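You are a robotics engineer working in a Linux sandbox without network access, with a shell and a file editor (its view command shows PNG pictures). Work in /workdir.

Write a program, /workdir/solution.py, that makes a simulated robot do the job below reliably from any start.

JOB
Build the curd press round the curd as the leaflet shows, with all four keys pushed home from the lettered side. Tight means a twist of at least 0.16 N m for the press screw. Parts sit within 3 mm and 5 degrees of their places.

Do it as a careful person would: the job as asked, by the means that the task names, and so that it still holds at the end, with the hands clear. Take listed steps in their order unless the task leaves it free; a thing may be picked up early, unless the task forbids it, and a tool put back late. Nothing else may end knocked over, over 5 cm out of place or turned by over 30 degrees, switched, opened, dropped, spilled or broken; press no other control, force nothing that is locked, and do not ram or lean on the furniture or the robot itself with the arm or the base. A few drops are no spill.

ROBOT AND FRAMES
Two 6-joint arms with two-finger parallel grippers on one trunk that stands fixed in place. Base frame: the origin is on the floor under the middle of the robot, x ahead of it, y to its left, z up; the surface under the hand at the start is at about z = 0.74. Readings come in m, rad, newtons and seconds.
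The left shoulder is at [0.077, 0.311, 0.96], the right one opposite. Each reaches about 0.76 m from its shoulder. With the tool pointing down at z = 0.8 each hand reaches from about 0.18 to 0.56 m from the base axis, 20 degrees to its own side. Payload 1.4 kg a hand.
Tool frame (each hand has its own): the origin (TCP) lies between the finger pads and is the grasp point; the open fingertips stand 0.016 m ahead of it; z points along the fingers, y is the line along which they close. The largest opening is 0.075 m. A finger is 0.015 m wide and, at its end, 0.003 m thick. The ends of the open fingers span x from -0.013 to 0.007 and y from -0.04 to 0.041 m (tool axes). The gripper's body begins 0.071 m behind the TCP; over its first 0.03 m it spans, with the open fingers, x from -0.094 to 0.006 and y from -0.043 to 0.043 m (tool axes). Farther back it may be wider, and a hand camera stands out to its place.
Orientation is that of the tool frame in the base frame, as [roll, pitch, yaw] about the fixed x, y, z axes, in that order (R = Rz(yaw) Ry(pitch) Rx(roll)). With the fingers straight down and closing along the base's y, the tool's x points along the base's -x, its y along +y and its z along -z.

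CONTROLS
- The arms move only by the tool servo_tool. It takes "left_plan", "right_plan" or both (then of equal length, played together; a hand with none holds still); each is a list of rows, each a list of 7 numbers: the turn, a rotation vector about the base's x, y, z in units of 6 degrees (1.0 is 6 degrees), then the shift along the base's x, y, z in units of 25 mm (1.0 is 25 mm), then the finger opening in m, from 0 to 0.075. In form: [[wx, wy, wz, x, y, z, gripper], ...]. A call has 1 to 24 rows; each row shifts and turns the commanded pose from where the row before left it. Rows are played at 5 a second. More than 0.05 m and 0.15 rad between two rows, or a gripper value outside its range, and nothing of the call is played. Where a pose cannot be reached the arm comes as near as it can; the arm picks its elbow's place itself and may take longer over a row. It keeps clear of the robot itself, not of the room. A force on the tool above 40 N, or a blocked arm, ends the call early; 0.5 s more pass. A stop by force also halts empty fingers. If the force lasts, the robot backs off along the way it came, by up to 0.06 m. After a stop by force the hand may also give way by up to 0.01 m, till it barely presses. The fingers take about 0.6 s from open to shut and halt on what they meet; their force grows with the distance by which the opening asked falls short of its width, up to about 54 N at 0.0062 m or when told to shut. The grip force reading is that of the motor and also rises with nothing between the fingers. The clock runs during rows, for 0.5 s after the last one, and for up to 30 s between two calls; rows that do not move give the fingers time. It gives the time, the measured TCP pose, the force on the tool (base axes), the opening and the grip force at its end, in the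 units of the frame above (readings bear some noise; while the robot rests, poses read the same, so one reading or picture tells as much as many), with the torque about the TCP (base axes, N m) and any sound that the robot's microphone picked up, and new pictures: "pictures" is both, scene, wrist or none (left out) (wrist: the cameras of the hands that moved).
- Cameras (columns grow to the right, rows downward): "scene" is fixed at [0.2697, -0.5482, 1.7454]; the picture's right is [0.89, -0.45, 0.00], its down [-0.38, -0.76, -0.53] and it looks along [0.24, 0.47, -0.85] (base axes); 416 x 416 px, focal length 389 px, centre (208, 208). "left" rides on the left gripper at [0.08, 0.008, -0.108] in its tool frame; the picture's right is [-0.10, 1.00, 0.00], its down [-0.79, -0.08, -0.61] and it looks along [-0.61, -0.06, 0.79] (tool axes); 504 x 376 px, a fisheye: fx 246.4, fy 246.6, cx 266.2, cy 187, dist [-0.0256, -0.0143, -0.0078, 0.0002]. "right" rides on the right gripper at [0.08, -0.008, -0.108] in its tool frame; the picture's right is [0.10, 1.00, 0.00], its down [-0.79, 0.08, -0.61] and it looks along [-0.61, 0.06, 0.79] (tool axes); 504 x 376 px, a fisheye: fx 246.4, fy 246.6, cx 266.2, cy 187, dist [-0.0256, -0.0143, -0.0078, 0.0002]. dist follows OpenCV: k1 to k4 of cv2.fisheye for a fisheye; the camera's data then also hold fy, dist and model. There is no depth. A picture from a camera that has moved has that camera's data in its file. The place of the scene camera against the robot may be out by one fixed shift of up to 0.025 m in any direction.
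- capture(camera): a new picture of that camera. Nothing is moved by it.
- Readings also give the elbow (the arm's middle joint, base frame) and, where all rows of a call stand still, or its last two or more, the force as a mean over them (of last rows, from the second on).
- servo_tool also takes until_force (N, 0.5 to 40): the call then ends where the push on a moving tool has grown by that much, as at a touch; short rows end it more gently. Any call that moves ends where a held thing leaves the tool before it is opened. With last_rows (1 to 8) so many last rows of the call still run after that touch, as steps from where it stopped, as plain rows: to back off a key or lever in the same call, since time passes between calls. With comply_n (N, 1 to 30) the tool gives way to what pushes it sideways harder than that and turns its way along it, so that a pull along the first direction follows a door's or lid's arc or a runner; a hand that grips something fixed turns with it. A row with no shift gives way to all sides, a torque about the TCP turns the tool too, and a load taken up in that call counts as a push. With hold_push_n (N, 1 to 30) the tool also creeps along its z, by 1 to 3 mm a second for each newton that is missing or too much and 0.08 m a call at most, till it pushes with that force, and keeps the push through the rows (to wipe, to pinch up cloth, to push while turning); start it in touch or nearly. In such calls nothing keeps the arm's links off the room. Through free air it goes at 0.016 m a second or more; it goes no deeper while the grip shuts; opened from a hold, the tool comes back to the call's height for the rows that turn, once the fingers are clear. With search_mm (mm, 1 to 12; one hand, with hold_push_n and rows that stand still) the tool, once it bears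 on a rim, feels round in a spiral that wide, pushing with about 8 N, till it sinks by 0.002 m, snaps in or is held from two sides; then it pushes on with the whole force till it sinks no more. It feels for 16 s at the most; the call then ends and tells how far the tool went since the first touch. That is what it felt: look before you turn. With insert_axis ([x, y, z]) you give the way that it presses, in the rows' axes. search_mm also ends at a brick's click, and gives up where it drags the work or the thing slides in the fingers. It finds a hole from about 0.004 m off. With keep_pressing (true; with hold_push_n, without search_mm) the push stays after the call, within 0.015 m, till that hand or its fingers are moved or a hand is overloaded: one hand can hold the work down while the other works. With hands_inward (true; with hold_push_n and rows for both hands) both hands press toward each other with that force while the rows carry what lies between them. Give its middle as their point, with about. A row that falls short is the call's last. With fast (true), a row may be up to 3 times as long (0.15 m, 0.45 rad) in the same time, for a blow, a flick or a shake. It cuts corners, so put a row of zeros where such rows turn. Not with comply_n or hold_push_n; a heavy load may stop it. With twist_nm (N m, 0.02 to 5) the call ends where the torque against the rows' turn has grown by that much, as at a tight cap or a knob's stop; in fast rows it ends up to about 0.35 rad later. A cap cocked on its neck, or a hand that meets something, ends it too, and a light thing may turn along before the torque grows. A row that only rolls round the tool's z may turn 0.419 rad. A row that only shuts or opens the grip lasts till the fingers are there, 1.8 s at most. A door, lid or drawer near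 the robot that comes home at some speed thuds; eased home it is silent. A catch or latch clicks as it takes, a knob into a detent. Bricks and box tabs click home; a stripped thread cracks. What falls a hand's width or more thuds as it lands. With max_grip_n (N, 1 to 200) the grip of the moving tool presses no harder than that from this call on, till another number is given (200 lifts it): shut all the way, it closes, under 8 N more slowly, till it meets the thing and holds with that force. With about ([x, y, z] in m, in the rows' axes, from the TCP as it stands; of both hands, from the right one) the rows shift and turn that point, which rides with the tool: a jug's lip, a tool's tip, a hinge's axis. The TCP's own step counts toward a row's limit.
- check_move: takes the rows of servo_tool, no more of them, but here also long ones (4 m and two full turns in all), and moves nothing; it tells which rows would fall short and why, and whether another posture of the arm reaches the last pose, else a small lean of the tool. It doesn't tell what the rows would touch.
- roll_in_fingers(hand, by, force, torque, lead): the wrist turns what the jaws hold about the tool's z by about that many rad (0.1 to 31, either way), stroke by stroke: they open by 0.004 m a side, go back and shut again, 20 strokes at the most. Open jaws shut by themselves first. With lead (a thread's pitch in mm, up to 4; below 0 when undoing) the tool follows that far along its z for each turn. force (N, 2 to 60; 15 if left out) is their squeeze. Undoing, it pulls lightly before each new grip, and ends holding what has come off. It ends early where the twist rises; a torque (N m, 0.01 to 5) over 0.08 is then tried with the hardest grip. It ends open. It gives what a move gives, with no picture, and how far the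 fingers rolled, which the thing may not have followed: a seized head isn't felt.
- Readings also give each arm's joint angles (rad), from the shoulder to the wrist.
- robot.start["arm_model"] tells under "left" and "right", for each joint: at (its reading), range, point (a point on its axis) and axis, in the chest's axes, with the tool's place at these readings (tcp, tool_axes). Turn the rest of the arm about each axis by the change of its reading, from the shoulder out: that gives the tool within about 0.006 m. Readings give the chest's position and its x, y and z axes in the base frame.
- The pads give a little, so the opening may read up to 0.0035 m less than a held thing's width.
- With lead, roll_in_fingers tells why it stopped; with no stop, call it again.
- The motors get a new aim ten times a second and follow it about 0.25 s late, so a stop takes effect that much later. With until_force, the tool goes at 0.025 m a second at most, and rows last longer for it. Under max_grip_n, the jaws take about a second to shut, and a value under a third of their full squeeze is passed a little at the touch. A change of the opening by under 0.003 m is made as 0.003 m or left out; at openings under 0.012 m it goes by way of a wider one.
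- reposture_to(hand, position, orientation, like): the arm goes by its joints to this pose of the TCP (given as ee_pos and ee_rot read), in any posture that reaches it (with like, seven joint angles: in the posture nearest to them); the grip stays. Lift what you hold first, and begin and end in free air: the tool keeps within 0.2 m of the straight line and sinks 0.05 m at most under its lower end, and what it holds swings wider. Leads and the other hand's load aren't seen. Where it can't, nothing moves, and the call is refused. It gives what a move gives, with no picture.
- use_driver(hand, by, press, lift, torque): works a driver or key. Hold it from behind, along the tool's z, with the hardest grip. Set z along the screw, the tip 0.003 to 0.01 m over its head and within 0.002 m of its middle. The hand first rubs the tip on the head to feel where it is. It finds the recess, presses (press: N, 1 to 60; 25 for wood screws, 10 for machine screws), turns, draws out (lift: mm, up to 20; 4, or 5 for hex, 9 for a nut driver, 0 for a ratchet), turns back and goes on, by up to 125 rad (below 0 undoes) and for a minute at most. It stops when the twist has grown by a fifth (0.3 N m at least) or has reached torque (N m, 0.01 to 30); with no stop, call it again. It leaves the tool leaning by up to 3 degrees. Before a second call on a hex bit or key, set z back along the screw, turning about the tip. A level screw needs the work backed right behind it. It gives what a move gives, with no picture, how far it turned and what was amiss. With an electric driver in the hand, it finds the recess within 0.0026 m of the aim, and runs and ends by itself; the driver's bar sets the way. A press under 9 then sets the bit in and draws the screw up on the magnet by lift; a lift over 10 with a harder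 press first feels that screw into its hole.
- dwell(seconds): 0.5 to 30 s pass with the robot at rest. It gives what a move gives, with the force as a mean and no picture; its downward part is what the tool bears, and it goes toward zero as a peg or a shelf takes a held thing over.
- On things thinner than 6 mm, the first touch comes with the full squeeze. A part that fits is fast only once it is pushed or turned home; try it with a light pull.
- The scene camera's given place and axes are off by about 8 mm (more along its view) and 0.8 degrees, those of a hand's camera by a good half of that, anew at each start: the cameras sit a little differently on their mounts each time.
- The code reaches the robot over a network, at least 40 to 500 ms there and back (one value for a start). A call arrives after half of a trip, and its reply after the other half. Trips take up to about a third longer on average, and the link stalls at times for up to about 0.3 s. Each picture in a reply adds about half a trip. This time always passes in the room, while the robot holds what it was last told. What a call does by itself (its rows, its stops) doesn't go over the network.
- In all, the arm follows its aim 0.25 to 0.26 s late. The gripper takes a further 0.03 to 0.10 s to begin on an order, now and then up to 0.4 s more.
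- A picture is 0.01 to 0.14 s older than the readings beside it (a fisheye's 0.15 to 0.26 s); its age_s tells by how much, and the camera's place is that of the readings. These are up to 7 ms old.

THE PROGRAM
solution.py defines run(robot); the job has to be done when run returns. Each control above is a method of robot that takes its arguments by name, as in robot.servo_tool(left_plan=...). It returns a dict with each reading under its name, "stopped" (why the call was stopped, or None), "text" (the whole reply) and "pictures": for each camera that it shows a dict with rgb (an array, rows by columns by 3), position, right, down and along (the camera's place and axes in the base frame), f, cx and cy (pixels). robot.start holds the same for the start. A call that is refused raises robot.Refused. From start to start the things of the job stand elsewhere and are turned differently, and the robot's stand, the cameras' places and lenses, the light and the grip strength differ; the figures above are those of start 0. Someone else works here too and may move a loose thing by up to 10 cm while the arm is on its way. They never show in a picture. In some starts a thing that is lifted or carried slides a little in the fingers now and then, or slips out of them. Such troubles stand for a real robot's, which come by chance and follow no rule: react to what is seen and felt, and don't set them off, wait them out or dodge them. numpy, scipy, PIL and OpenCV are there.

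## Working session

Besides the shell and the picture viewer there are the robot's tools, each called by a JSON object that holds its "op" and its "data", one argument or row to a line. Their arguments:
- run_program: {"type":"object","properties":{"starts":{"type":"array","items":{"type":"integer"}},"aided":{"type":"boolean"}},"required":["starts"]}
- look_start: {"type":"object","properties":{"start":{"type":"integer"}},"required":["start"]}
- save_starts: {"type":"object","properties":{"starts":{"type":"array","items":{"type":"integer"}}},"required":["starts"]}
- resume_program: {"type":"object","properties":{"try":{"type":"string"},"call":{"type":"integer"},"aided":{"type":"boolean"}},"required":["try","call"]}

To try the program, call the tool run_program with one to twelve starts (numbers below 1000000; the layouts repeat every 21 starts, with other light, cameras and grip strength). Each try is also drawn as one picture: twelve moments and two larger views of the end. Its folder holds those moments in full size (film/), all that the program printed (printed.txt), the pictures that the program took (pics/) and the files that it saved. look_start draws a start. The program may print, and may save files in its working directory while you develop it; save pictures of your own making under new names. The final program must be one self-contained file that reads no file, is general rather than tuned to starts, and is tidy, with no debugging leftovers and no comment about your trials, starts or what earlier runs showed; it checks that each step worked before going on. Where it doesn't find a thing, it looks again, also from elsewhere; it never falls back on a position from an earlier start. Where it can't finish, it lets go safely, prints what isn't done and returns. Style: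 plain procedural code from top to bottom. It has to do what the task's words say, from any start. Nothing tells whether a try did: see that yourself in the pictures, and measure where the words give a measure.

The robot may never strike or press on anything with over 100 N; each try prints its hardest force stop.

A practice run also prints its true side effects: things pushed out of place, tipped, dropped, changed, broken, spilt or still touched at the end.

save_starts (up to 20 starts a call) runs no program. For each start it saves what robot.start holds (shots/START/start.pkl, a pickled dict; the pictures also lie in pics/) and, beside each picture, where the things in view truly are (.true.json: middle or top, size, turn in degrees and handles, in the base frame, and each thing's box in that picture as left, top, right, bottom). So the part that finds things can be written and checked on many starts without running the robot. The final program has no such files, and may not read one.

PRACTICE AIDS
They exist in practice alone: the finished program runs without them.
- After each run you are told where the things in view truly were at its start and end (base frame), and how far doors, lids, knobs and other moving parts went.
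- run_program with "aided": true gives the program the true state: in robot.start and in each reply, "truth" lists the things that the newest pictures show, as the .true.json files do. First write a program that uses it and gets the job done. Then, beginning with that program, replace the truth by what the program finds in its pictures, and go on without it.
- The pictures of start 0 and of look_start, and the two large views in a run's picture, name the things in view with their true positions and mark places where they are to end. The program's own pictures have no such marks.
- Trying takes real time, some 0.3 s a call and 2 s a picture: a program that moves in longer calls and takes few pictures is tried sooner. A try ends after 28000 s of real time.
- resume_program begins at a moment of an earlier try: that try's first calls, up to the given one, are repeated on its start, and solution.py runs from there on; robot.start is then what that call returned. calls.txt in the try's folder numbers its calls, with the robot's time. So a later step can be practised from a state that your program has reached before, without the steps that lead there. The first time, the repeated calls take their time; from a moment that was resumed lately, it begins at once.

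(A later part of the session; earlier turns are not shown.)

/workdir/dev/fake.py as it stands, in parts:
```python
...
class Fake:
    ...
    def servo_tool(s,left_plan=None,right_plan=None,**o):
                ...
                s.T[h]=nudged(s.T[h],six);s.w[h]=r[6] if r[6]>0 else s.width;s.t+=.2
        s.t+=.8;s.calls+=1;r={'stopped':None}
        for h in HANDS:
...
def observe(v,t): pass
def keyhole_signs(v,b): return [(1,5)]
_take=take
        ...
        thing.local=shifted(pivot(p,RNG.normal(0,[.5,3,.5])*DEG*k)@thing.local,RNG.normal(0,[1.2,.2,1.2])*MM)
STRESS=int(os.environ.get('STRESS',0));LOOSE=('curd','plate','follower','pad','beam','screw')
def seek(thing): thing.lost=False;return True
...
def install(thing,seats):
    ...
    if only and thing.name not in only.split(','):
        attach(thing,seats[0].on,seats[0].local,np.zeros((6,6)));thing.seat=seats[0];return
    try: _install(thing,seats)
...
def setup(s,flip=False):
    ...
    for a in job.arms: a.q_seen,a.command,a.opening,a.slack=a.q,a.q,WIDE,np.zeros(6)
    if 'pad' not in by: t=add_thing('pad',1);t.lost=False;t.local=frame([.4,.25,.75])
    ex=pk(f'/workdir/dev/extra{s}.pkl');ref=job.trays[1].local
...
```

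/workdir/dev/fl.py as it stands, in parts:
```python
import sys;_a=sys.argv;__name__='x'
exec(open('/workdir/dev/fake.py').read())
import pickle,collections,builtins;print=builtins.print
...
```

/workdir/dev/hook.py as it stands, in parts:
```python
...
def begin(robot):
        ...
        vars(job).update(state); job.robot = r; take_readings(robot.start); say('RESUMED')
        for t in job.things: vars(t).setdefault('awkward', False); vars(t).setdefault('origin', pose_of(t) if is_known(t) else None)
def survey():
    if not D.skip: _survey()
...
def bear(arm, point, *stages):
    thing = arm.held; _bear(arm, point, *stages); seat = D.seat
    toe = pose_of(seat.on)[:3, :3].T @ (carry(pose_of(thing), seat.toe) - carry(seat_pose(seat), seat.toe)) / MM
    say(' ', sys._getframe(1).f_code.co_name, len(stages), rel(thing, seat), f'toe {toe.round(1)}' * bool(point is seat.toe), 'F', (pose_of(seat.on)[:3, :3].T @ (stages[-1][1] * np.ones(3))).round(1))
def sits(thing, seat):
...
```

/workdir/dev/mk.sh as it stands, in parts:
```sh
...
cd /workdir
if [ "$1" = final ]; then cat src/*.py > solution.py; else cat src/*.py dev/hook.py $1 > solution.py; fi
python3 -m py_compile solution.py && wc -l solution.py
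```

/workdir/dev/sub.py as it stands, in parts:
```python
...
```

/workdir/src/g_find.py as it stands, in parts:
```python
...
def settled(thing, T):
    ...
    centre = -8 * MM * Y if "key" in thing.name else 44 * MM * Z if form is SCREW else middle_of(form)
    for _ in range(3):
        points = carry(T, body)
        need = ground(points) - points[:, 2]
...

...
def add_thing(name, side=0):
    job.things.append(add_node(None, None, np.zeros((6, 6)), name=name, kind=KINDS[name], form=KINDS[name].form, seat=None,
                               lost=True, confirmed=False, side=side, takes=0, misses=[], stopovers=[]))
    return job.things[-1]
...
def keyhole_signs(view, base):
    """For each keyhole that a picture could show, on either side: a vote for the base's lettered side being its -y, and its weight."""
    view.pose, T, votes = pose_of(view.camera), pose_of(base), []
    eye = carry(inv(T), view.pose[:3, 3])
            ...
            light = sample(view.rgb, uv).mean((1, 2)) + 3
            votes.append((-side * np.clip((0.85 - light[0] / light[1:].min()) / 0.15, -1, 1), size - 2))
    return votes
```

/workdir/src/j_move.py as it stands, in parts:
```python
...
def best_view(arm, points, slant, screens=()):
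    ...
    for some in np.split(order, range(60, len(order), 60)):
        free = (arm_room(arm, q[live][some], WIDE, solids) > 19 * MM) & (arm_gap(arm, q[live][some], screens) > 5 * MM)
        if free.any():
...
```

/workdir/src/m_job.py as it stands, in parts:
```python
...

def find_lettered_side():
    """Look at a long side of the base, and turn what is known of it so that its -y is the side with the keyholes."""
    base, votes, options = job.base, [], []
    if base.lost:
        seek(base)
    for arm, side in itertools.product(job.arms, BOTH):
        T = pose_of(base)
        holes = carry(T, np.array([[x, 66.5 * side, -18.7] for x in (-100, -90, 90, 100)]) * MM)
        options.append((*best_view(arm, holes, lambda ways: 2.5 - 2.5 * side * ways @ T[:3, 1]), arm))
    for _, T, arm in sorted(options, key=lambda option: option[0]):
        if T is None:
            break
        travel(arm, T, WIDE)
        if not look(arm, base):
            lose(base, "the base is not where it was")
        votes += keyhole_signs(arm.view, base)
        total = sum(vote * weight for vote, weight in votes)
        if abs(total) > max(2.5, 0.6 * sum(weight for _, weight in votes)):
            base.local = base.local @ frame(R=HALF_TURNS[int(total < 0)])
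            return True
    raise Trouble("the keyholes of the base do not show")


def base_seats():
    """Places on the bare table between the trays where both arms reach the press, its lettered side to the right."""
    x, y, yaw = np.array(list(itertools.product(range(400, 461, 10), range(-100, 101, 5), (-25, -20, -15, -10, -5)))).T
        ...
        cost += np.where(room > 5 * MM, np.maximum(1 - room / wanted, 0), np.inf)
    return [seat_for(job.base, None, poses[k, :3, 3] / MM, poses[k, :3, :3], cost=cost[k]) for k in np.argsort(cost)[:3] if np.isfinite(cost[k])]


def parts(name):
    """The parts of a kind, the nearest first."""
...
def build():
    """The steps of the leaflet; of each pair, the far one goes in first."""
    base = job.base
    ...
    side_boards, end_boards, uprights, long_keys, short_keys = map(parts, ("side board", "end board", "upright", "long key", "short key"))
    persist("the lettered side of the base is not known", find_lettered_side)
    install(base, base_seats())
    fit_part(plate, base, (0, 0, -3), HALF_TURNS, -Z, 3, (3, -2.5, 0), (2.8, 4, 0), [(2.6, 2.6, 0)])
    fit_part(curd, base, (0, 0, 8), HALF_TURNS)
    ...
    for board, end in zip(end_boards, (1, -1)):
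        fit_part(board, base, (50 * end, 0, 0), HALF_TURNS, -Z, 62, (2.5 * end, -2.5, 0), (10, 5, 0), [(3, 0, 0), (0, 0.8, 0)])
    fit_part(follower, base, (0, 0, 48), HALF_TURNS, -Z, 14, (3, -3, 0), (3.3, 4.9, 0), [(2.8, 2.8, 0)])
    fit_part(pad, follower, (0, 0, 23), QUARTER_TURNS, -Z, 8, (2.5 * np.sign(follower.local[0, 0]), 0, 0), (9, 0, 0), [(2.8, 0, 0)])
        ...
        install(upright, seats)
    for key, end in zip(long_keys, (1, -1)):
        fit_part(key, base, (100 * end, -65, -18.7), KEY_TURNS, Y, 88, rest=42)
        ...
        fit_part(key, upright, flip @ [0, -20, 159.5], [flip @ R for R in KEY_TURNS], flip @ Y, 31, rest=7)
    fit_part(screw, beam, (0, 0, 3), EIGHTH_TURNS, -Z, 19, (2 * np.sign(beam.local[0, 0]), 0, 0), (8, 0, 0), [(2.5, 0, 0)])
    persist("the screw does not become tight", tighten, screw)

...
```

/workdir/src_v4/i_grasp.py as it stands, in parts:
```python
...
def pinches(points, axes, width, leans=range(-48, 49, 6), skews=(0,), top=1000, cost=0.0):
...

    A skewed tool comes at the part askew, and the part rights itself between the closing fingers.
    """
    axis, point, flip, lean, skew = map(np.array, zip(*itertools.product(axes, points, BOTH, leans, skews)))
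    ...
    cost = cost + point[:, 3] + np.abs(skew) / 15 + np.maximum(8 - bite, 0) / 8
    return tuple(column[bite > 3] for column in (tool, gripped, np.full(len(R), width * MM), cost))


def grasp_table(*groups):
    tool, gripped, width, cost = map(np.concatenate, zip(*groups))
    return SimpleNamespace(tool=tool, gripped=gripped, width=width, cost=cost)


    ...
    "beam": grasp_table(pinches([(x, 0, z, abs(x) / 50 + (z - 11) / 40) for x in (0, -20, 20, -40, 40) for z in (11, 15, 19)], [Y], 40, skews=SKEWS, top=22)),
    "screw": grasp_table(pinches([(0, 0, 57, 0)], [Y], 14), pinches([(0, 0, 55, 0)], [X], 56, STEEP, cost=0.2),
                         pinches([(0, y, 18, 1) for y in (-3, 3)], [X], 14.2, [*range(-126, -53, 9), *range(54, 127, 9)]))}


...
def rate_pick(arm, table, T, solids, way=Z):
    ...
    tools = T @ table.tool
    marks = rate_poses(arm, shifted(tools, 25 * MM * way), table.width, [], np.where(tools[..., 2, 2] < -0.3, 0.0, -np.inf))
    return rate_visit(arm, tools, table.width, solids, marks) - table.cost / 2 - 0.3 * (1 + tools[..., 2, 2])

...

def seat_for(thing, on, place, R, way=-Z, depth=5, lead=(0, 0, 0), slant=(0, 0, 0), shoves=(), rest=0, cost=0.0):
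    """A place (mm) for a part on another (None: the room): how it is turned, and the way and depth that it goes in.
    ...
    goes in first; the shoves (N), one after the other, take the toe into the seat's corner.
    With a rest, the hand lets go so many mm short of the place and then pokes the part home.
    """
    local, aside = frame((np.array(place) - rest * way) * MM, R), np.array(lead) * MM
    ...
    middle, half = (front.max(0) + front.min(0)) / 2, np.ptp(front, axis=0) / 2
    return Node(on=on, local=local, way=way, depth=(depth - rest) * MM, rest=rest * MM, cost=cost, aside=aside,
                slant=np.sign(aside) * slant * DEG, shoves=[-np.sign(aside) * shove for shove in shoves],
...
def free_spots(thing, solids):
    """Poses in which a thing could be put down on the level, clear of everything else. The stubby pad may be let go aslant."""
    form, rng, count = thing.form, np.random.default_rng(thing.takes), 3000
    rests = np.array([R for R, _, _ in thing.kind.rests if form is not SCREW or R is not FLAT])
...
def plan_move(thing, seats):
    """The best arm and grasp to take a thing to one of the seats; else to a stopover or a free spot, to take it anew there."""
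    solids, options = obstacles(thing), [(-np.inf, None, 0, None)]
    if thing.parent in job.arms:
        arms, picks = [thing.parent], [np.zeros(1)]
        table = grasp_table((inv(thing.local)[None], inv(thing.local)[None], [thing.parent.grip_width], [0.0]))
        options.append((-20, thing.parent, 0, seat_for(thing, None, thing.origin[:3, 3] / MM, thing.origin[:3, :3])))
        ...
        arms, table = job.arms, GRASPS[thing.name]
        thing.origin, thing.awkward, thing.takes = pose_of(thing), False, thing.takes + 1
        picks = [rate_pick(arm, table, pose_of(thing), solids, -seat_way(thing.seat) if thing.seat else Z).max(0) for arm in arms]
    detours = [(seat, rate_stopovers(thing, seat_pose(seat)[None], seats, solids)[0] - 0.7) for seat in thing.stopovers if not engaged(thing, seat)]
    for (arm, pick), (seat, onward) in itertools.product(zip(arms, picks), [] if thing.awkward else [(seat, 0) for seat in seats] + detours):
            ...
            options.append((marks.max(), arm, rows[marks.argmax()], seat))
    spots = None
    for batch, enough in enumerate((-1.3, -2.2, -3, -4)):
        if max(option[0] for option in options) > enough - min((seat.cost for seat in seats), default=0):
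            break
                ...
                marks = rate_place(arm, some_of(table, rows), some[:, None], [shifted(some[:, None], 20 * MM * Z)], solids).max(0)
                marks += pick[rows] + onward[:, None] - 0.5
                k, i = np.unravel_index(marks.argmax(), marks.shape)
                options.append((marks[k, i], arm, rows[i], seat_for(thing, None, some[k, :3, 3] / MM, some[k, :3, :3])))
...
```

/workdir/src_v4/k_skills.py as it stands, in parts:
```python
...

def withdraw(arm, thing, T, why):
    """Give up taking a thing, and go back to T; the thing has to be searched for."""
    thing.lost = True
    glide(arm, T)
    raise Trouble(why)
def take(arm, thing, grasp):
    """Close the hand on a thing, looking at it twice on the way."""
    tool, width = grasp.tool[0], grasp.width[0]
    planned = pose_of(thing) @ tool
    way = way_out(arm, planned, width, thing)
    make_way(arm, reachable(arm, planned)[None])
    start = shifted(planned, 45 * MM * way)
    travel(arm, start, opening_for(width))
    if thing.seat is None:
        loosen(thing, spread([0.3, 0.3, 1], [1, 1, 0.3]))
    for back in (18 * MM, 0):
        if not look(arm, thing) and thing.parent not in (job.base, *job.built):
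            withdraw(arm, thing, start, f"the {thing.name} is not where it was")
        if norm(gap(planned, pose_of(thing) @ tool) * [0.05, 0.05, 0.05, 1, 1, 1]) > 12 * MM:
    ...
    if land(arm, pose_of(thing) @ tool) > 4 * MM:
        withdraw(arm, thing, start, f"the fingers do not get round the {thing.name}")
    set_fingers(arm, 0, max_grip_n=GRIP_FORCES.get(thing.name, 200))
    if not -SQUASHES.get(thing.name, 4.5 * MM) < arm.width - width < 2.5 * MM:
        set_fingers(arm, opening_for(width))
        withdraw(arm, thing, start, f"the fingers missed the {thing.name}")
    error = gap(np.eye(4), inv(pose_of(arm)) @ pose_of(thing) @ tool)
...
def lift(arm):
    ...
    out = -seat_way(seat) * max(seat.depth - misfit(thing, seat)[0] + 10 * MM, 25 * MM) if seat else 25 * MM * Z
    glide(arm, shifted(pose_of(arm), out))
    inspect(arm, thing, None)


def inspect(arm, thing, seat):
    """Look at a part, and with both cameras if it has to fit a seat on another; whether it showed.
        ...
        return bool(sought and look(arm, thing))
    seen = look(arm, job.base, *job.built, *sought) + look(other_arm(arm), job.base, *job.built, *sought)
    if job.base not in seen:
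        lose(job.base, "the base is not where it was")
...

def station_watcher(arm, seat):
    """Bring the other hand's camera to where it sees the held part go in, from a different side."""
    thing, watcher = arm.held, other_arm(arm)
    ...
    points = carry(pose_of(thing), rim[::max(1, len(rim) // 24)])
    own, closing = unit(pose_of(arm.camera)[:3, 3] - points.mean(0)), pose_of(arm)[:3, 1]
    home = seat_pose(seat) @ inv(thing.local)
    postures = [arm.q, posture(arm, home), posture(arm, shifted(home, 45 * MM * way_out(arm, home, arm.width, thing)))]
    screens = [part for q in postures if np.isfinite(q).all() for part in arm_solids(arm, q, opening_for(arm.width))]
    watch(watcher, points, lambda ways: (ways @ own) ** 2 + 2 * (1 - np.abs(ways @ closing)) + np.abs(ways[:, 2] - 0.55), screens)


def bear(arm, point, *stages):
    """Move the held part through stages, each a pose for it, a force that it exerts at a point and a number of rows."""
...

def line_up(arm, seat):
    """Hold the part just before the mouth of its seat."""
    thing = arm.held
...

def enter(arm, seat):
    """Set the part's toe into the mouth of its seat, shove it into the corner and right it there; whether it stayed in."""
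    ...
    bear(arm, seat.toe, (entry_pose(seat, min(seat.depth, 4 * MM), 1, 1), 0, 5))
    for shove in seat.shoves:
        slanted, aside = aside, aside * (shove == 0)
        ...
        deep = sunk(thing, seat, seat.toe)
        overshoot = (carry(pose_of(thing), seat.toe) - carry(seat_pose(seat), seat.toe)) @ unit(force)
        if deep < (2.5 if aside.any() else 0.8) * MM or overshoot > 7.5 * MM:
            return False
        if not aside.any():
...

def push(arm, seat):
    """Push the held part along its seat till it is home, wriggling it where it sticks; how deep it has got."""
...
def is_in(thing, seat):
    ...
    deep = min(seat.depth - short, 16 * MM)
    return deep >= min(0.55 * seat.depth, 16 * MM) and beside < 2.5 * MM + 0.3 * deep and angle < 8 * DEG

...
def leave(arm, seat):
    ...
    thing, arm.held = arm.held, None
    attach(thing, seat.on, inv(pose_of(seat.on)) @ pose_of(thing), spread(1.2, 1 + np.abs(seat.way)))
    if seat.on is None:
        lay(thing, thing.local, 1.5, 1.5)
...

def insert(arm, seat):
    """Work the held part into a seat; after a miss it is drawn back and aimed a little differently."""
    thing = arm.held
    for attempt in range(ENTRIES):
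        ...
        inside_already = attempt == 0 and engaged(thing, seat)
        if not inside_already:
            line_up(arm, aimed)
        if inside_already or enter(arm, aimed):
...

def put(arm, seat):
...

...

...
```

```bash
cd /workdir && cat > tmp/e2.py <<'E'
exec(open('/workdir/dev/sub.py').read())
sub('src/i_grasp.py',
('''    A skewed tool comes at the part askew, and the part rights itself between the closing fingers.
''','''    A skewed tool comes at the part askew, with a wider span, and the part rights itself between the closing fingers.
'''),
('''    return tuple(column[bite > 3] for column in (tool, gripped, np.full(len(R), width * MM), cost))
''','''    span = width + 6 * np.ceil(np.abs(skew) / 12)
    return tuple(column[bite > 3] for column in (tool, gripped, np.full(len(R), width * MM), span * MM, cost))
'''),
('''    tool, gripped, width, cost = map(np.concatenate, zip(*groups))
    return SimpleNamespace(tool=tool, gripped=gripped, width=width, cost=cost)
''','''    tool, gripped, width, span, cost = map(np.concatenate, zip(*groups))
    return SimpleNamespace(tool=tool, gripped=gripped, width=width, span=span, cost=cost)
'''),
('''    "screw": grasp_table(pinches([(0, 0, 57, 0)], [Y], 14), pinches([(0, 0, 55, 0)], [X], 56, STEEP, cost=0.2),
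                         pinches([(0, y, 18, 1) for y in (-3, 3)], [X], 14.2, [*range(-126, -53, 9), *range(54, 127, 9)]))}
''','''    "screw": grasp_table(pinches([(0, 0, 57, 0)], [Y], 14), pinches([(0, 0, 55, 0)], [X], 56, range(-126, 127, 6), (0, -12, 12), cost=0.2),
                         pinches([(0, y, 12, 1.5) for y in (-2, 2)], [X], 14.2, (-99, -90, -81, 81, 90, 99)))}
'''),
('''    marks = rate_poses(arm, shifted(tools, 25 * MM * way), table.width, [], np.where(tools[..., 2, 2] < -0.3, 0.0, -np.inf))
    return rate_visit(arm, tools, table.width, solids, marks)''','''    marks = rate_poses(arm, shifted(tools, 25 * MM * way), table.span, [], np.where(tools[..., 2, 2] < -0.3, 0.0, -np.inf))
    return rate_visit(arm, tools, table.span, solids, marks)'''),
('''shoves=(), rest=0, cost=0.0):''','''shoves=(), rest=0, drop=0, cost=0.0):'''),
('''    With a rest, the hand lets go so many mm short of the place and then pokes the part home.
''','''    With a rest, the hand lets go so many mm short of the place and then pokes the part home; with a drop, it lets it fall that far.
'''),
('''rest=rest * MM, cost=cost''','''rest=rest * MM, drop=drop * MM, cost=cost'''),
('''    """The best arm and grasp to take a thing to one of the seats; else to a stopover or a free spot, to take it anew there."""
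''','''    """The best arm and grasp to take a thing to one of the seats; else to a stopover or a free spot, to take it anew there.

    Grasps like those that have missed count for less, and so does each further detour.
    """
'''),
('''[thing.parent.grip_width], [0.0]))''','''[thing.parent.grip_width], [thing.parent.grip_width], [0.0]))'''),
('''        picks = [rate_pick(arm, table, pose_of(thing), solids, -seat_way(thing.seat) if thing.seat else Z).max(0) for arm in arms]
''','''        missed = sum(np.exp(-np.square((pose_of(thing) @ table.tool - T) * [2, 2, 2, 50]).sum((1, 2))) for T in thing.misses)
        picks = [rate_pick(arm, table, pose_of(thing), solids, -seat_way(thing.seat) if thing.seat else Z).max(0) - missed for arm in arms]
'''),
('''    spots = None
''','''    spots, toll = None, 0.5 + 0.4 * max(0, thing.detours - 1)
'''),
('''> enough - min(''','''> enough + 0.5 - toll - min('''),
('''onward[:, None] - 0.5
''','''onward[:, None] - toll
'''),
('''thing.origin, thing.awkward, thing.takes = pose_of(thing), False, thing.takes + 1''','''thing.origin, thing.awkward = pose_of(thing), False'''),
('''np.random.default_rng(thing.takes), 3000''','''np.random.default_rng(thing.detours + len(thing.misses)), 3000'''))
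sub('src/g_find.py',('side=side, takes=0, misses','side=side, detours=0, misses'),
('''    """For each keyhole that a picture could show, on either side: a vote for the base's lettered side being its -y, and its weight."""''',
 '''    """For each keyhole that a picture could show: its side of the base, how much it shows there (-1 to 1), and how much that counts."""'''),
('''votes.append((-side * np.clip((0.85 - light[0] / light[1:].min()) / 0.15, -1, 1), size - 2))''','''signs.append((side, np.clip((0.85 - light[0] / light[1:].min()) / 0.15, -1, 1), size - 2))'''),
('''view.pose, T, votes = ''','''view.pose, T, signs = '''),('''    return votes''','''    return signs'''))
K='src/k_skills.py'
sub(K,
('''def withdraw(arm, thing, T, why):
    """Give up taking a thing, and go back to T; the thing has to be searched for."""
    thing.lost = True
''','''def withdraw(arm, thing, grasp, T, why):
    """Give up taking a thing, and go back to T; the thing has to be searched for."""
    thing.lost = True
    thing.misses.append(pose_of(thing) @ grasp.tool[0])
'''),
('''    tool, width = grasp.tool[0], grasp.width[0]
    planned = pose_of(thing) @ tool
    way = way_out(arm, planned, width, thing)
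''','''    tool, width, span = grasp.tool[0], grasp.width[0], grasp.span[0]
    planned = pose_of(thing) @ tool
    way = way_out(arm, planned, span, thing)
'''),
('''    travel(arm, start, opening_for(width))
''','''    travel(arm, start, opening_for(span))
    trusted, thing.confirmed = thing.confirmed or thing.parent in (job.base, *job.built), False
'''),
('''        if not look(arm, thing) and thing.parent not in (job.base, *job.built):
            withdraw(arm, thing, start,''','''        if not look(arm, thing) and not trusted:
            withdraw(arm, thing, grasp, start,'''),
('''        withdraw(arm, thing, start, f"the fingers do not''','''        withdraw(arm, thing, grasp, start, f"the fingers do not'''),
('''        set_fingers(arm, opening_for(width))
        withdraw(arm, thing, start,''','''        set_fingers(arm, opening_for(span))
        withdraw(arm, thing, grasp, start,'''),
('''    glide(arm, shifted(pose_of(arm), out))
''','''    if seat and seat.on:
        bear(arm, seat.foot, (pose_of(thing), 0, 3))
    glide(arm, shifted(pose_of(arm), out))
'''),
('''def bear(arm, point, *stages):''','''def examine(arm, thing, seat):
    """Look at a part in its seat with both hands, each from a new side and across the way that it went in; whether it showed."""
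    way, inward = seat_way(seat), thing.form.points @ (seat.local[:3, :3].T @ seat.way)
    rear = thing.form.points[inward < inward.min() + 20 * MM]
    points = carry(seat_pose(seat), rear[::max(1, len(rear) // 24)])
    for viewer, other in itertools.permutations((arm, other_arm(arm))):
        last = unit(pose_of(viewer.camera)[:3, 3] - points.mean(0))
        watch(viewer, points, lambda ways: 1.5 * (ways @ way) ** 2 + np.maximum(ways @ last, 0) ** 8, arm_solids(other, other.q, other.width))
    return inspect(arm, thing, seat)


def bear(arm, point, *stages):'''),
('''def station_watcher(arm, seat):
    """Bring the other hand's camera to where it sees the held part go in, from a different side."""''',
'''def station_watcher(arm, seat, anew=False):
    """Bring the other hand's camera to where it sees the held part go in, from a different side, and if anew from another than so far."""'''),
('''    own, closing = unit(pose_of(arm.camera)[:3, 3] - points.mean(0)), pose_of(arm)[:3, 1]
''','''    own, last = (unit(pose_of(hand.camera)[:3, 3] - points.mean(0)) for hand in (arm, watcher))
    closing = pose_of(arm)[:3, 1]
'''),
('''+ np.abs(ways[:, 2] - 0.55), screens)''','''+ np.abs(ways[:, 2] - 0.55)
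          + anew * np.maximum(ways @ last, 0) ** 8, screens)'''),
(span(K,'def enter(arm, seat):','    for shove in seat.shoves:'),'''def set_toe(arm, seat):
    """Set the part's toe into the mouth of its seat."""
    T = entry_pose(seat, min(seat.depth, 4 * MM), 1, 1)
    bear(arm, seat.toe, (T, 0, 5), (T, 0.8 * bool(seat.shoves) * seat_way(seat), 3))


def toe_offset(thing, seat):
    """Where a part's toe is, from its place in the seat, along the axes of what has the seat."""
    return (carry(pose_of(thing), seat.toe) - carry(seat_pose(seat), seat.toe)) @ pose_of(seat.on)[:3, :3]


def enter(arm, seat):
    """Shove the part's toe into the corner of its seat and right it there; whether it stayed in."""
    thing, way, aside = arm.held, seat_way(seat), np.abs(np.sign(seat.aside))
    set_toe(arm, seat)
'''),
('''        overshoot = (carry(pose_of(thing), seat.toe) - carry(seat_pose(seat), seat.toe)) @ unit(force)
        if deep < (2.5 if aside.any() else 0.8) * MM or overshoot > 7.5 * MM:
''','''        if deep < (2.5 if aside.any() else 0.8) * MM or toe_offset(thing, seat) @ unit(shove) > 7.5 * MM:
'''),
('''def push(arm, seat):''','''def enter_grooves(arm, seat):
    """Get an end board's toe into one groove, and then swing its heel into the other; whether both stayed in.

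    The side boards lean away at a touch, so the board is shoved only along them and is steered across them.
    """
    def stage(deep, across, slanted, swing, down, along, rows):
        T = entry_pose(moved_seat(seat, across * MM * Y), deep * MM, 0, np.array([*slanted, 0]))
        return pivot(carry(T, seat.toe), swing * np.sign(seat.aside[0]) * DEG * Z) @ T, along * shove - down * Z, rows

    board, shove = arm.held, pose_of(seat.on)[:3, :3] @ seat.shoves[0]
    set_toe(arm, seat)
    bear(arm, seat.toe, stage(sunk(board, seat, seat.toe) / MM, 0, (1, 1), 1.2, 1.6, 1, 7), stage(7, 0, (1, 1), 1.2, 1, 0.45, 4))
    if sunk(board, seat, seat.toe) < 3 * MM or toe_offset(board, seat) @ unit(seat.shoves[0]) > 7.5 * MM:
        return False
    bear(arm, seat.toe, stage(6, 2, (1, 1), 1.2, 0.3, 0.15, 5))
    across = 2 + 0.6 * np.clip(2 - toe_offset(board, seat)[1] / MM, -2.5, 2.5)
    bear(arm, seat.foot, stage(6, across, (1, 0.25), 1.2, 0.8, 0.1, 6), stage(6, across, (1, 0.25), -0.6, 1.2, 0.7, 6))
    bear(arm, seat.foot, stage(7, across, (0, 0), 0, 2, 0.6, 6), stage(11, across / 2, (0, 0), 0, 1.5, 0, 4))
    if sunk(board, seat, seat.foot) < 5 * MM:
        return False
    bear(arm, seat.foot, *(stage(15, 0, (0, 0), swing, 0.5, 0, 4) for swing in (1.5, -1.5, 0)))
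    return True


def push(arm, seat):'''),
('''    return deep >= min(0.55 * seat.depth, 16 * MM) and beside''','''    enough = short < 5 * MM if thing.form is END_BOARD else deep >= min(0.55 * seat.depth, 16 * MM)
    return enough and beside'''),
('''    attach(thing, seat.on, inv(pose_of(seat.on)) @ pose_of(thing), spread(1.2, 1 + np.abs(seat.way)))
''','''    fall = np.clip(misfit(thing, seat)[0], 0, seat.drop) * seat.way
    attach(thing, seat.on, shifted(inv(pose_of(seat.on)) @ pose_of(thing), fall), spread(1.2, 1 + np.abs(seat.way)))
'''),
('''        if not inside_already:
            line_up(arm, aimed)
        if inside_already or enter(arm, aimed):
''','''        if not inside_already:
            line_up(arm, aimed, attempt == 2)
        if inside_already or (enter_grooves if thing.form is END_BOARD else enter)(arm, aimed):
'''),
('''def line_up(arm, seat):
    """Hold the part just before the mouth of its seat."""''','''def line_up(arm, seat, anew):
    """Hold the part just before the mouth of its seat; if anew, have it watched from elsewhere."""'''),
('''    for _ in range(3):
        glide(arm, entry_pose(seat, -5''','''    if anew and seat.on is not None:
        station_watcher(arm, seat, anew)
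    for _ in range(3):
        glide(arm, entry_pose(seat, -5'''),
('''        bear(arm, seat.foot, (shifted(pose_of(thing), -out''','''        bear(arm, seat.foot, (pose_of(thing), 0, 3), (shifted(pose_of(thing), -out'''),
('''    insert(arm, seat)
    release(arm, seat)
''','''    insert(arm, moved_seat(seat, -seat.drop * seat.way))
    release(arm, seat)
'''),
('''    if not sits(thing, seat):
        thing.seat = moved_seat(seat, np.zeros(3))
''','''    if seat.on is not None and not sits(thing, seat):
        examine(arm, thing, seat)
    if not sits(thing, seat):
        thing.seat = moved_seat(seat, np.zeros(3))
'''),
('''    put(plan.arm, plan.seat)
    return plan.seat in seats''','''    thing.detours += plan.seat not in seats
    put(plan.arm, plan.seat)
    return plan.seat in seats'''),
('''    for _ in range(TRIES):
        try:
''','''    job.berth = BERTH
    for _ in range(TRIES):
        try:
            arm, job.in_the_way = job.in_the_way, None
            if arm is not None:
                park(arm)
'''),
('''    if thing is not job.base:
        job.built.append(thing)''','''    thing.seats = seats
    if thing is not job.base:
        job.built.append(thing)


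def recheck(key):
    """See that a key has stayed home; else push it home again, or fetch it back."""
    seat = moved_seat(key.seat, key.seat.way * key.seat.rest)
    job.built.remove(key)
    loosen(key, spread(0.3, [0.2, 5, 0.2], key.local))
    key.lost = not any(examine(job.arms[1], key, seat) for _ in range(3))
    if key.lost or not sits(key, seat):
        install(key, key.seats)
    else:
        job.built.append(key)
    return True'''))
M='src/m_job.py'
sub(M,
(span(M,'def find_lettered_side():','def base_seats'),'''def find_lettered_side():
    """Look at the long sides of the base, and turn what is known of it so that its -y is the side with the keyholes."""
    base, signs, options = job.base, [(0, 0, 0)], []
    if base.lost:
        seek(base)
    for arm, side in itertools.product(job.arms, BOTH):
        T = pose_of(base)
        holes = carry(T, np.array([[x, 66.5 * side, -18.7] for x in (-100, -90, 90, 100)]) * MM)
        options.append((*best_view(arm, holes, lambda ways: 2.5 - 2.5 * side * ways @ T[:3, 1]), arm))
    for _, T, arm in sorted(options, key=lambda option: option[0]):
        if T is not None:
            travel(arm, T, WIDE)
            if not look(arm, base):
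                lose(base, "the base is not where it was")
            signs += keyhole_signs(arm.view, base)
        side, shows, weight = np.array(signs).T
        total = side * shows @ weight
        if np.sign(total) * (side * np.maximum(shows, 0)) @ weight > 2.5 and abs(total) > 0.6 * weight.sum():
            break
    if abs(total) < max(2.5, 0.4 * weight.sum()):
        raise Trouble("the keyholes of the base do not show")
    base.local = base.local @ frame(R=HALF_TURNS[int(total > 0)])


'''),
('''    """Places on the bare table between the trays where both arms reach the press, its lettered side to the right."""''',
 '''    """Places on the bare table between the trays where both arms reach the press, its lettered side to the right with room for the keys."""'''),
('''    return [seat_for(job.base''','''    lanes = carry(poses, np.array([(x, y, -18.7) for x in (-100, 100) for y in range(-75, -200, -10)]) * MM)
    cost += np.maximum(1 - clearance(lanes, 8 * MM, obstacles(job.base, *job.trays, *parts("long key"), *parts("upright")), floor=0) / (15 * MM), 0)
    return [seat_for(job.base'''),
('''def parts(name):''','''def set_base():
    """Put the base in its place; done when a look at it there shows that it lies the right way round."""
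    find_lettered_side()
    if job.base.seat is not None and sits(job.base, job.base.seat):
        return True
    install(job.base, base_seats())
    return False


def parts(name):'''),
('''    """The steps of the leaflet; of each pair, the far one goes in first."""''','''    """The steps of the leaflet."""'''),
('''    persist("the lettered side of the base is not known", find_lettered_side)
    install(base, base_seats())
''','''    persist("the base could not be set out with its lettered side to the right", set_base)
'''),
('''(2.5 * end, -2.5, 0), (10, 5, 0), [(3, 0, 0), (0, 0.8, 0)])''','''(2.5 * end, -1.2, 0), (10, 8, 0), [(2.6, 0, 0)])'''),
('''(3, -3, 0), (3.3, 4.9, 0), [(2.8, 2.8, 0)])''','''(3, -2.5, 0), (3.3, 4.9, 0), [(2.8, 0.9, 0)])'''),
('''    for key, end in zip(long_keys, (1, -1)):''','''    for key, end in zip(sorted(long_keys, key=lambda key: -pose_of(key)[1, 3]), BOTH):'''),
('''(8, 0, 0), [(2.5, 0, 0)])
''','''(8, 0, 0), [(2.5, 0, 0)], drop=10)
    for key in long_keys + short_keys:
        persist(f"the {key.name} has not stayed home", recheck, key)
'''))
E
python3 tmp/e2.py && grep -n "takes" src/*.py dev/*.py | cut -c1-120
```

```text
src/a_geom.py:93:    """The nudge that takes A to B."""
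src/h_room.py:108:    """A posture with the tool higher up and nearer the shoulder, leaning outward as far as that takes
src/k_skills.py:378:    """Get a part into one of its seats, whatever it takes: searching, taking it anew, trying again.
```

```bash
cd /workdir && cat > tmp/e3.py <<'E'
exec(open('/workdir/dev/sub.py').read())
K='src/k_skills.py'
sub(K,
('''    if seat.on is not None and not sits(thing, seat):
        examine(arm, thing, seat)
''','''    if sits(thing, seat):
        return
    examine(arm, thing, seat)
'''),
('''    return inspect(arm, thing, seat)


def bear''','''    return thing in look_with_both(arm, thing)


def bear'''),
('''    seen = look(arm, job.base, *job.built, *sought) + look(other_arm(arm), job.base, *job.built, *sought)
''','''    seen = look_with_both(arm, *sought)
'''),
('''def inspect(arm, thing, seat):''','''def look_with_both(arm, *things):
    return look(arm, job.base, *job.built, *things) + look(other_arm(arm), job.base, *job.built, *things)


def inspect(arm, thing, seat):'''),
('''    if key.lost or not sits(key, seat):
        install(key, key.seats)
    else:
        job.built.append(key)
    return True''','''    if key.lost or misfit(key, seat)[0] > 1.5 * MM:
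        install(key, key.seats)
    else:
        job.built.append(key)'''))
sub('src/m_job.py',('''        persist(f"the {key.name} has not stayed home", recheck, key)''','''        recheck(key)'''))
H='dev/hook.py'
sub(H,
(span(H,'def find_lettered_side():','def put(arm'),'''def find_lettered_side():
    _lettered(); say('LETTERED yaw', round(yaw_of(job.base.local) / DEG))
_keyh, _setbase, _recheck, _examine = keyhole_signs, set_base, recheck, examine
def keyhole_signs(view, base):
    r = _keyh(view, base); say('signs', np.round(r, 1).tolist()); return r
def set_base():
    return D.skip > 1 or _setbase()
_ORDER = {'base': 1, 'plate': 2, 'curd': 3, 'side board': 4, 'end board': 6, 'follower': 8, 'pad': 9, 'upright': 10, 'long key': 12, 'beam': 14, 'short key': 15, 'screw': 17}
D.done = []
def install(thing, seats):
    if thing not in D.done:
        D.step = _ORDER[thing.name] + sum(t.name == thing.name for t in D.done); D.done.append(thing); thing.seats = seats
        if D.step < D.skip or not _wanted(D.step): return
    say('=====', D.step, thing.name); checkpoint('install'); t = D.t; D.thing = thing
    try: _install(thing, seats)
    finally: D.notes.append(f'{thing.name[:2]}{D.t - t:.0f}')
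def recheck(key):
    if key in job.built and D.skip < 18:
        D.thing = key; say('===== recheck', key.name); _recheck(key); say('recheck', rel(key, moved_seat(key.seat, key.seat.way * key.seat.rest)))
def examine(arm, thing, seat):
    say('EXAMINE'); return _examine(arm, thing, seat)
'''),
('''        for t in job.things: vars(t).setdefault('awkward', False); vars(t).setdefault('origin', pose_of(t) if is_known(t) else None)
''','''        vars(job).setdefault('berth', BERTH); vars(job).setdefault('in_the_way', None)
        for t in job.things:
            for k, v in dict(awkward=False, origin=pose_of(t) if is_known(t) else None, confirmed=False, detours=0, misses=[]).items(): vars(t).setdefault(k, v)
            if t.seat: vars(t.seat).setdefault('drop', 0)
'''),
("""rel(thing, seat), f'toe {toe.round(1)}' * bool(point is seat.toe)""","""rel(thing, seat), f'toe {toe.round(1)}' * bool(np.allclose(point, seat.toe))"""),
("""    thing = arm.held; _bear(arm, point, *stages); seat = D.seat
""","""    thing = arm.held; _bear(arm, point, *stages); seat = getattr(D, 'seat', None)
    if seat is None: return
"""))
sub('dev/fake.py',("return [(1,5)]","return [(-1,1,5)]"),("r={'stopped':None}","r={'stopped':None,'text':''}"),
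("thing.seat=seats[0];return","thing.seat=seats[0];thing.seats=seats;job.built+=[thing]*(thing is not job.base);return"),
("    if 'pad' not in by","    job.berth,job.in_the_way=BERTH,None\n    if 'pad' not in by"))
E
python3 tmp/e3.py && cat dev/mk.sh && head -30 dev/study.py | cut -c1-200 && dev/mk.sh && timeout 560 python3 dev/fake.py 0 2 2>&1 | tail -20 | cut -c1-400
```

```text
#!/bin/bash
# dev/mk.sh [final]
cd /workdir
if [ "$1" = final ]; then cat src/*.py > solution.py; else cat src/*.py dev/hook.py $1 > solution.py; fi
python3 -m py_compile solution.py && wc -l solution.py
exec(open('/workdir/dev/det.py').read().split('def detect_all')[0])
def world(s):
    S=survey(s);fresh(S[0]);job.trays=[];by={}
    for n,T,tilt in truth_poses(S):
        t=add_thing(NAME[n]);t.local=T;t.lost=False;t.tilt=tilt;by.setdefault(t.name,[]).append(t)
        if 'tray' in t.name: job.trays.append(t)
    for t in job.things:
        if t.name in('curd','plate','follower','beam') and t.tilt>2: t.local=settled(t,t.local)[0]
        if 'key' in t.name: t.local=frame(carry(t.local,middle_of(t.form)),job.trays[1].local[:3,:3]@rz(-np.pi/2))@frame(-middle_of(t.form))
    return by
H2=[rz(0),rz(np.pi)];H4=[rz(k*np.pi/2) for k in range(4)];K4=[ry(k*np.pi/2) for k in range(4)]
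def steps(by):
    o=lambda n:sorted(by[n],key=lambda t:t.local[0,3]) if n in by else []
    L=[(by['plate'][0],[((0,0,-3),R) for R in H2],-Z,3),(by['curd'][0],[((0,0,8),R) for R in H2],-Z,5)]
    L+=[(o('side board')[0],[((0,-37.4,-12),H2[0])],-Z,12),(o('side board')[1],[((0,37.4,-12),H2[1])],-Z,12)]
    L+=[(t,[((50*s,0,0),R) for R in H2],-Z,62) for t,s in zip(o('end board'),(1,-1))]
    L+=[(by['follower'][0],[((0,0,48),R) for R in H2],-Z,14)]
    L+=[(t,[((0,0,71),rz(a)) for a in np.arange(0,6.28,np.pi/2)],-Z,8) for t in o('pad')]
    L+=[(t,[((100*s,0,-32),R) for R in H2],-Z,32) for t,s in zip(o('upright'),(1,-1))]
    for t,s in zip(o('long key'),(1,-1)):
        L+=[(t,[((100*s,-65-30,-18.7),R) for R in K4],Y,58),(t,[((100*s,-65,-18.7),R) for R in K4],Y,15)]
    L+=[(by['beam'][0],[((0,0,100.5),R) for R in H2],-Z,46)]
    L+=[(t,[((100*s,-20,127.5),R) for R in K4],Y,31) for t,s in zip(o('short key'),(1,-1))]
    return L
def trial(s,x,y,yaw,only=None,verbose=False):
    by=world(s);base=by['base'][0];out=[]
    for dy in sorted(np.arange(-.1,.1,.005),key=abs):
        B=frame([x,y+dy,.785],rz(yaw*DEG))
        if clearance(carry(B,BASE.points[::5])[None]+.005*Z,0,[(t.form,t.local) for t in job.things if t is not base],.03)[0]>.0049 and clearance(carry(B,BASE.points[::5])[None]+.02*Z,0,[(t.form,shift
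    base.local=B;out.append(f'y{B[1,3]:.3f}')
2646 solution.py
0 baL0.0 plL0.9 cuL0.0 siL0.2 siL0.4 w5.1 enL0.2 w5.2 enL0.3 foL0.0 paL0.7 w5.6 upR1.4> upL0.1 upR0.4 loR0.3 w5.3 poke loR0.3 winf poke beR0.2 w5.4 shR1.3> shR0.5 poke shR0.2 w5.3 poke scR1.3 winf w5.3 | 1153s 489c 250p cpu57
2 baR0.2 plL0.9 cuL0.0 siL0.7 siL1.2 w5.1 enL0.3 w5.1 enL1.2 foL0.0 paL1.3> paR0.6 w6.0 upR1.3> upL0.1 upR0.8 loR0.3 w5.3 poke loR0.3 winf poke beR1.5 w5.4 shR0.5 poke shR0.2 w5.3 poke scR2.7> scR0.8 w7.1 w5.3 | 1168s 497c 255p cpu89
```

```bash
cd /workdir && (ONLY="long key,screw" timeout 280 python3 dev/fake.py 0 2 5 2>&1 | cut -c1-300) & cd /workdir; sed 's/^STRESS=int/BERTH=.04;STRESS=int/' dev/fake.py > tmp/fake2.py; ONLY="long key,screw" timeout 280 python3 tmp/fake2.py 0 2 5 2>&1 | sed 's/^/B40 /' | cut -c1-300; wait
```

```text
0 loR0.3 w5.4 poke loR0.3 winf poke scR1.3 | 175s 72c 51p cpu19
2 loR0.3 w5.4 poke loR0.3 winf poke scR2.7> scR0.8 w7.1 | 209s 86c 56p cpu36
5 loR0.3 w5.3 poke loR0.3 winf poke scR0.7 w7.4 | 185s 75c 51p cpu20
B40 0 loR0.3 w5.4 poke loR0.3 poke scR1.3 | 179s 73c 51p cpu19
B40 2 loR0.3 w5.4 poke loR0.3 poke scR2.7> scR0.8 w7.1 | 220s 88c 56p cpu39
B40 5 loR0.3 w5.3 poke loR0.3 poke scR0.7 w7.4 | 192s 76c 51p cpu23
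```

```bash
cd /workdir && python3 - <<'E'
exec(open('/workdir/dev/sub.py').read())
sub('src/j_move.py',("(arm_gap(arm, q[live][some], screens) > 5 * MM)","(arm_gap(arm, q[live][some], screens) > -5 * MM)"))
E
dev/mk.sh; (timeout 570 python3 dev/fake.py 1 3 4 5 6 7 2>&1 | cut -c1-330) > tmp/f1.txt & cd /workdir; timeout 570 python3 dev/fake.py 11 13 14 16 17 118 2>&1 | cut -c1-330; wait; cat tmp/f1.txt
```

```text
2646 solution.py
11 baL1.3 plL0.9 cuL0.0 siL0.2 siL1.0 w5.1 enL0.3 enL1.0 foL0.0 paL2.2> paL0.8 upR0.4 upR0.5 loR0.3 w5.4 poke loR0.3 poke beR0.7 w5.3 shR0.5 poke shR0.2 w5.4 poke scR0.0 w6.7 | 1076s 448c 237p cpu105
13 baR0.5 plL0.9 cuL0.0 siL0.2 siL0.2 w5.2 enL0.2 w5.0 enL0.3 foL0.0 paL0.7 w5.7 upR1.4> upL0.1 upR0.4 loR0.3 w5.3 poke loR0.3 poke beR0.2 w5.4 shR1.3> shR0.5 poke shR0.2 w5.2 poke scR1.0 | 1125s 470c 248p cpu107
14 baL0.7> baR0.2 plL0.6 cuL0.0 siL0.3 siL0.9 w5.0 enL0.2 w5.0 enL0.7 foL0.0 paL2.2> paL0.7 w5.7 upR0.4 upR0.4 loR0.3 w5.3 poke loR0.3 poke beR2.3 w5.6 shR0.5 poke shR0.2 w5.2 poke scR1.7 | 1152s 484c 244p cpu136
16 baL0.0 plL0.6 cuL0.0 siL0.2 siL0.2 w5.1 enL0.2 w5.0 enL0.3 foL0.0 paL0.7 w5.6 upR0.4 upR0.4 loR1.2 w5.4 poke loR1.1 poke beR0.2 w5.5 shR1.3> shR0.5 poke shR0.2 w5.2 poke scR0.6 | 1113s 470c 239p cpu98
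17 baR0.2 plL1.0 cuL0.0 siL0.5 siL1.1 w5.2 enL0.3 w5.0 enL1.2 foL0.0 paL0.8 upR1.0> upL0.4 upR1.1 loR0.3 w5.3 poke loR0.3 poke beR0.2 w5.5 shR0.5 poke shR0.2 w5.3 poke scR2.0 w7.4 | 1072s 449c 237p cpu81
1 baL0.1 plL0.9 cuL0.0 siL0.8 siL1.3 w5.0 enL0.2 w5.0 enL1.0 foL0.0 paL1.3> paL0.7 upR1.3> upL0.1 upR0.4 loR0.3 w5.3 poke loR0.3 poke beR0.2 w5.5 shR0.5 poke shR0.2 w5.2 poke scR1.5 | 1171s 491c 250p cpu116
3 baL0.5 plL0.8 cuL0.0 siL0.3 siL1.1 w5.1 enL0.3 w5.1 enL0.9 foL0.0 w5.3 paL2.1> paL0.6 upR0.4 upR0.4 loR0.3 w5.2 poke loR0.3 w6.3 poke beR0.9 w5.6 shR0.5 poke shR0.3 poke scR3.4> scL1.0 | 1159s 484c 244p cpu160
4 baL0.3 plL0.6 cuL0.0 siL0.6 siL1.3 w5.2 enL0.2 w5.0 enL1.1 foL0.0 paL0.6 upR0.4 upR0.5 loR0.3 w5.3 poke loR0.3 poke beR0.9 w5.5 shR0.5 poke shR0.3 poke scR1.1 | 1060s 448c 232p cpu77
5 baR0.4 plL1.8> plL0.7 cuL0.0 siL0.4 siL1.1 w5.0 enL0.4 enL1.0 foL0.0 paL0.9 upR1.3> upL0.1 upR0.4 loR0.3 w5.3 poke loR0.3 poke beR2.9 w5.6 shR0.5 poke shR0.2 w5.3 poke scR0.7 w7.4 w5.7 | 1164s 490c 250p cpu100
6 baR0.3 plL0.6 cuL0.0 siL0.3 siL1.0 w5.2 enL0.3 enL0.8 foL0.0 paL2.3> paL0.8 w5.7 upR0.5 upR1.1 loR0.3 w5.3 poke loR0.3 poke beR1.3 w5.5 shR0.5 poke shR0.2 w5.3 poke scR0.0 | 1119s 470c 239p cpu92
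```

```bash
cd /workdir && dev/mk.sh && echo '{"tries":6,"states":true,"default":[2,3,4,5,6,7,8]}' > dev/cfg.json
```

```text
2646 solution.py
```

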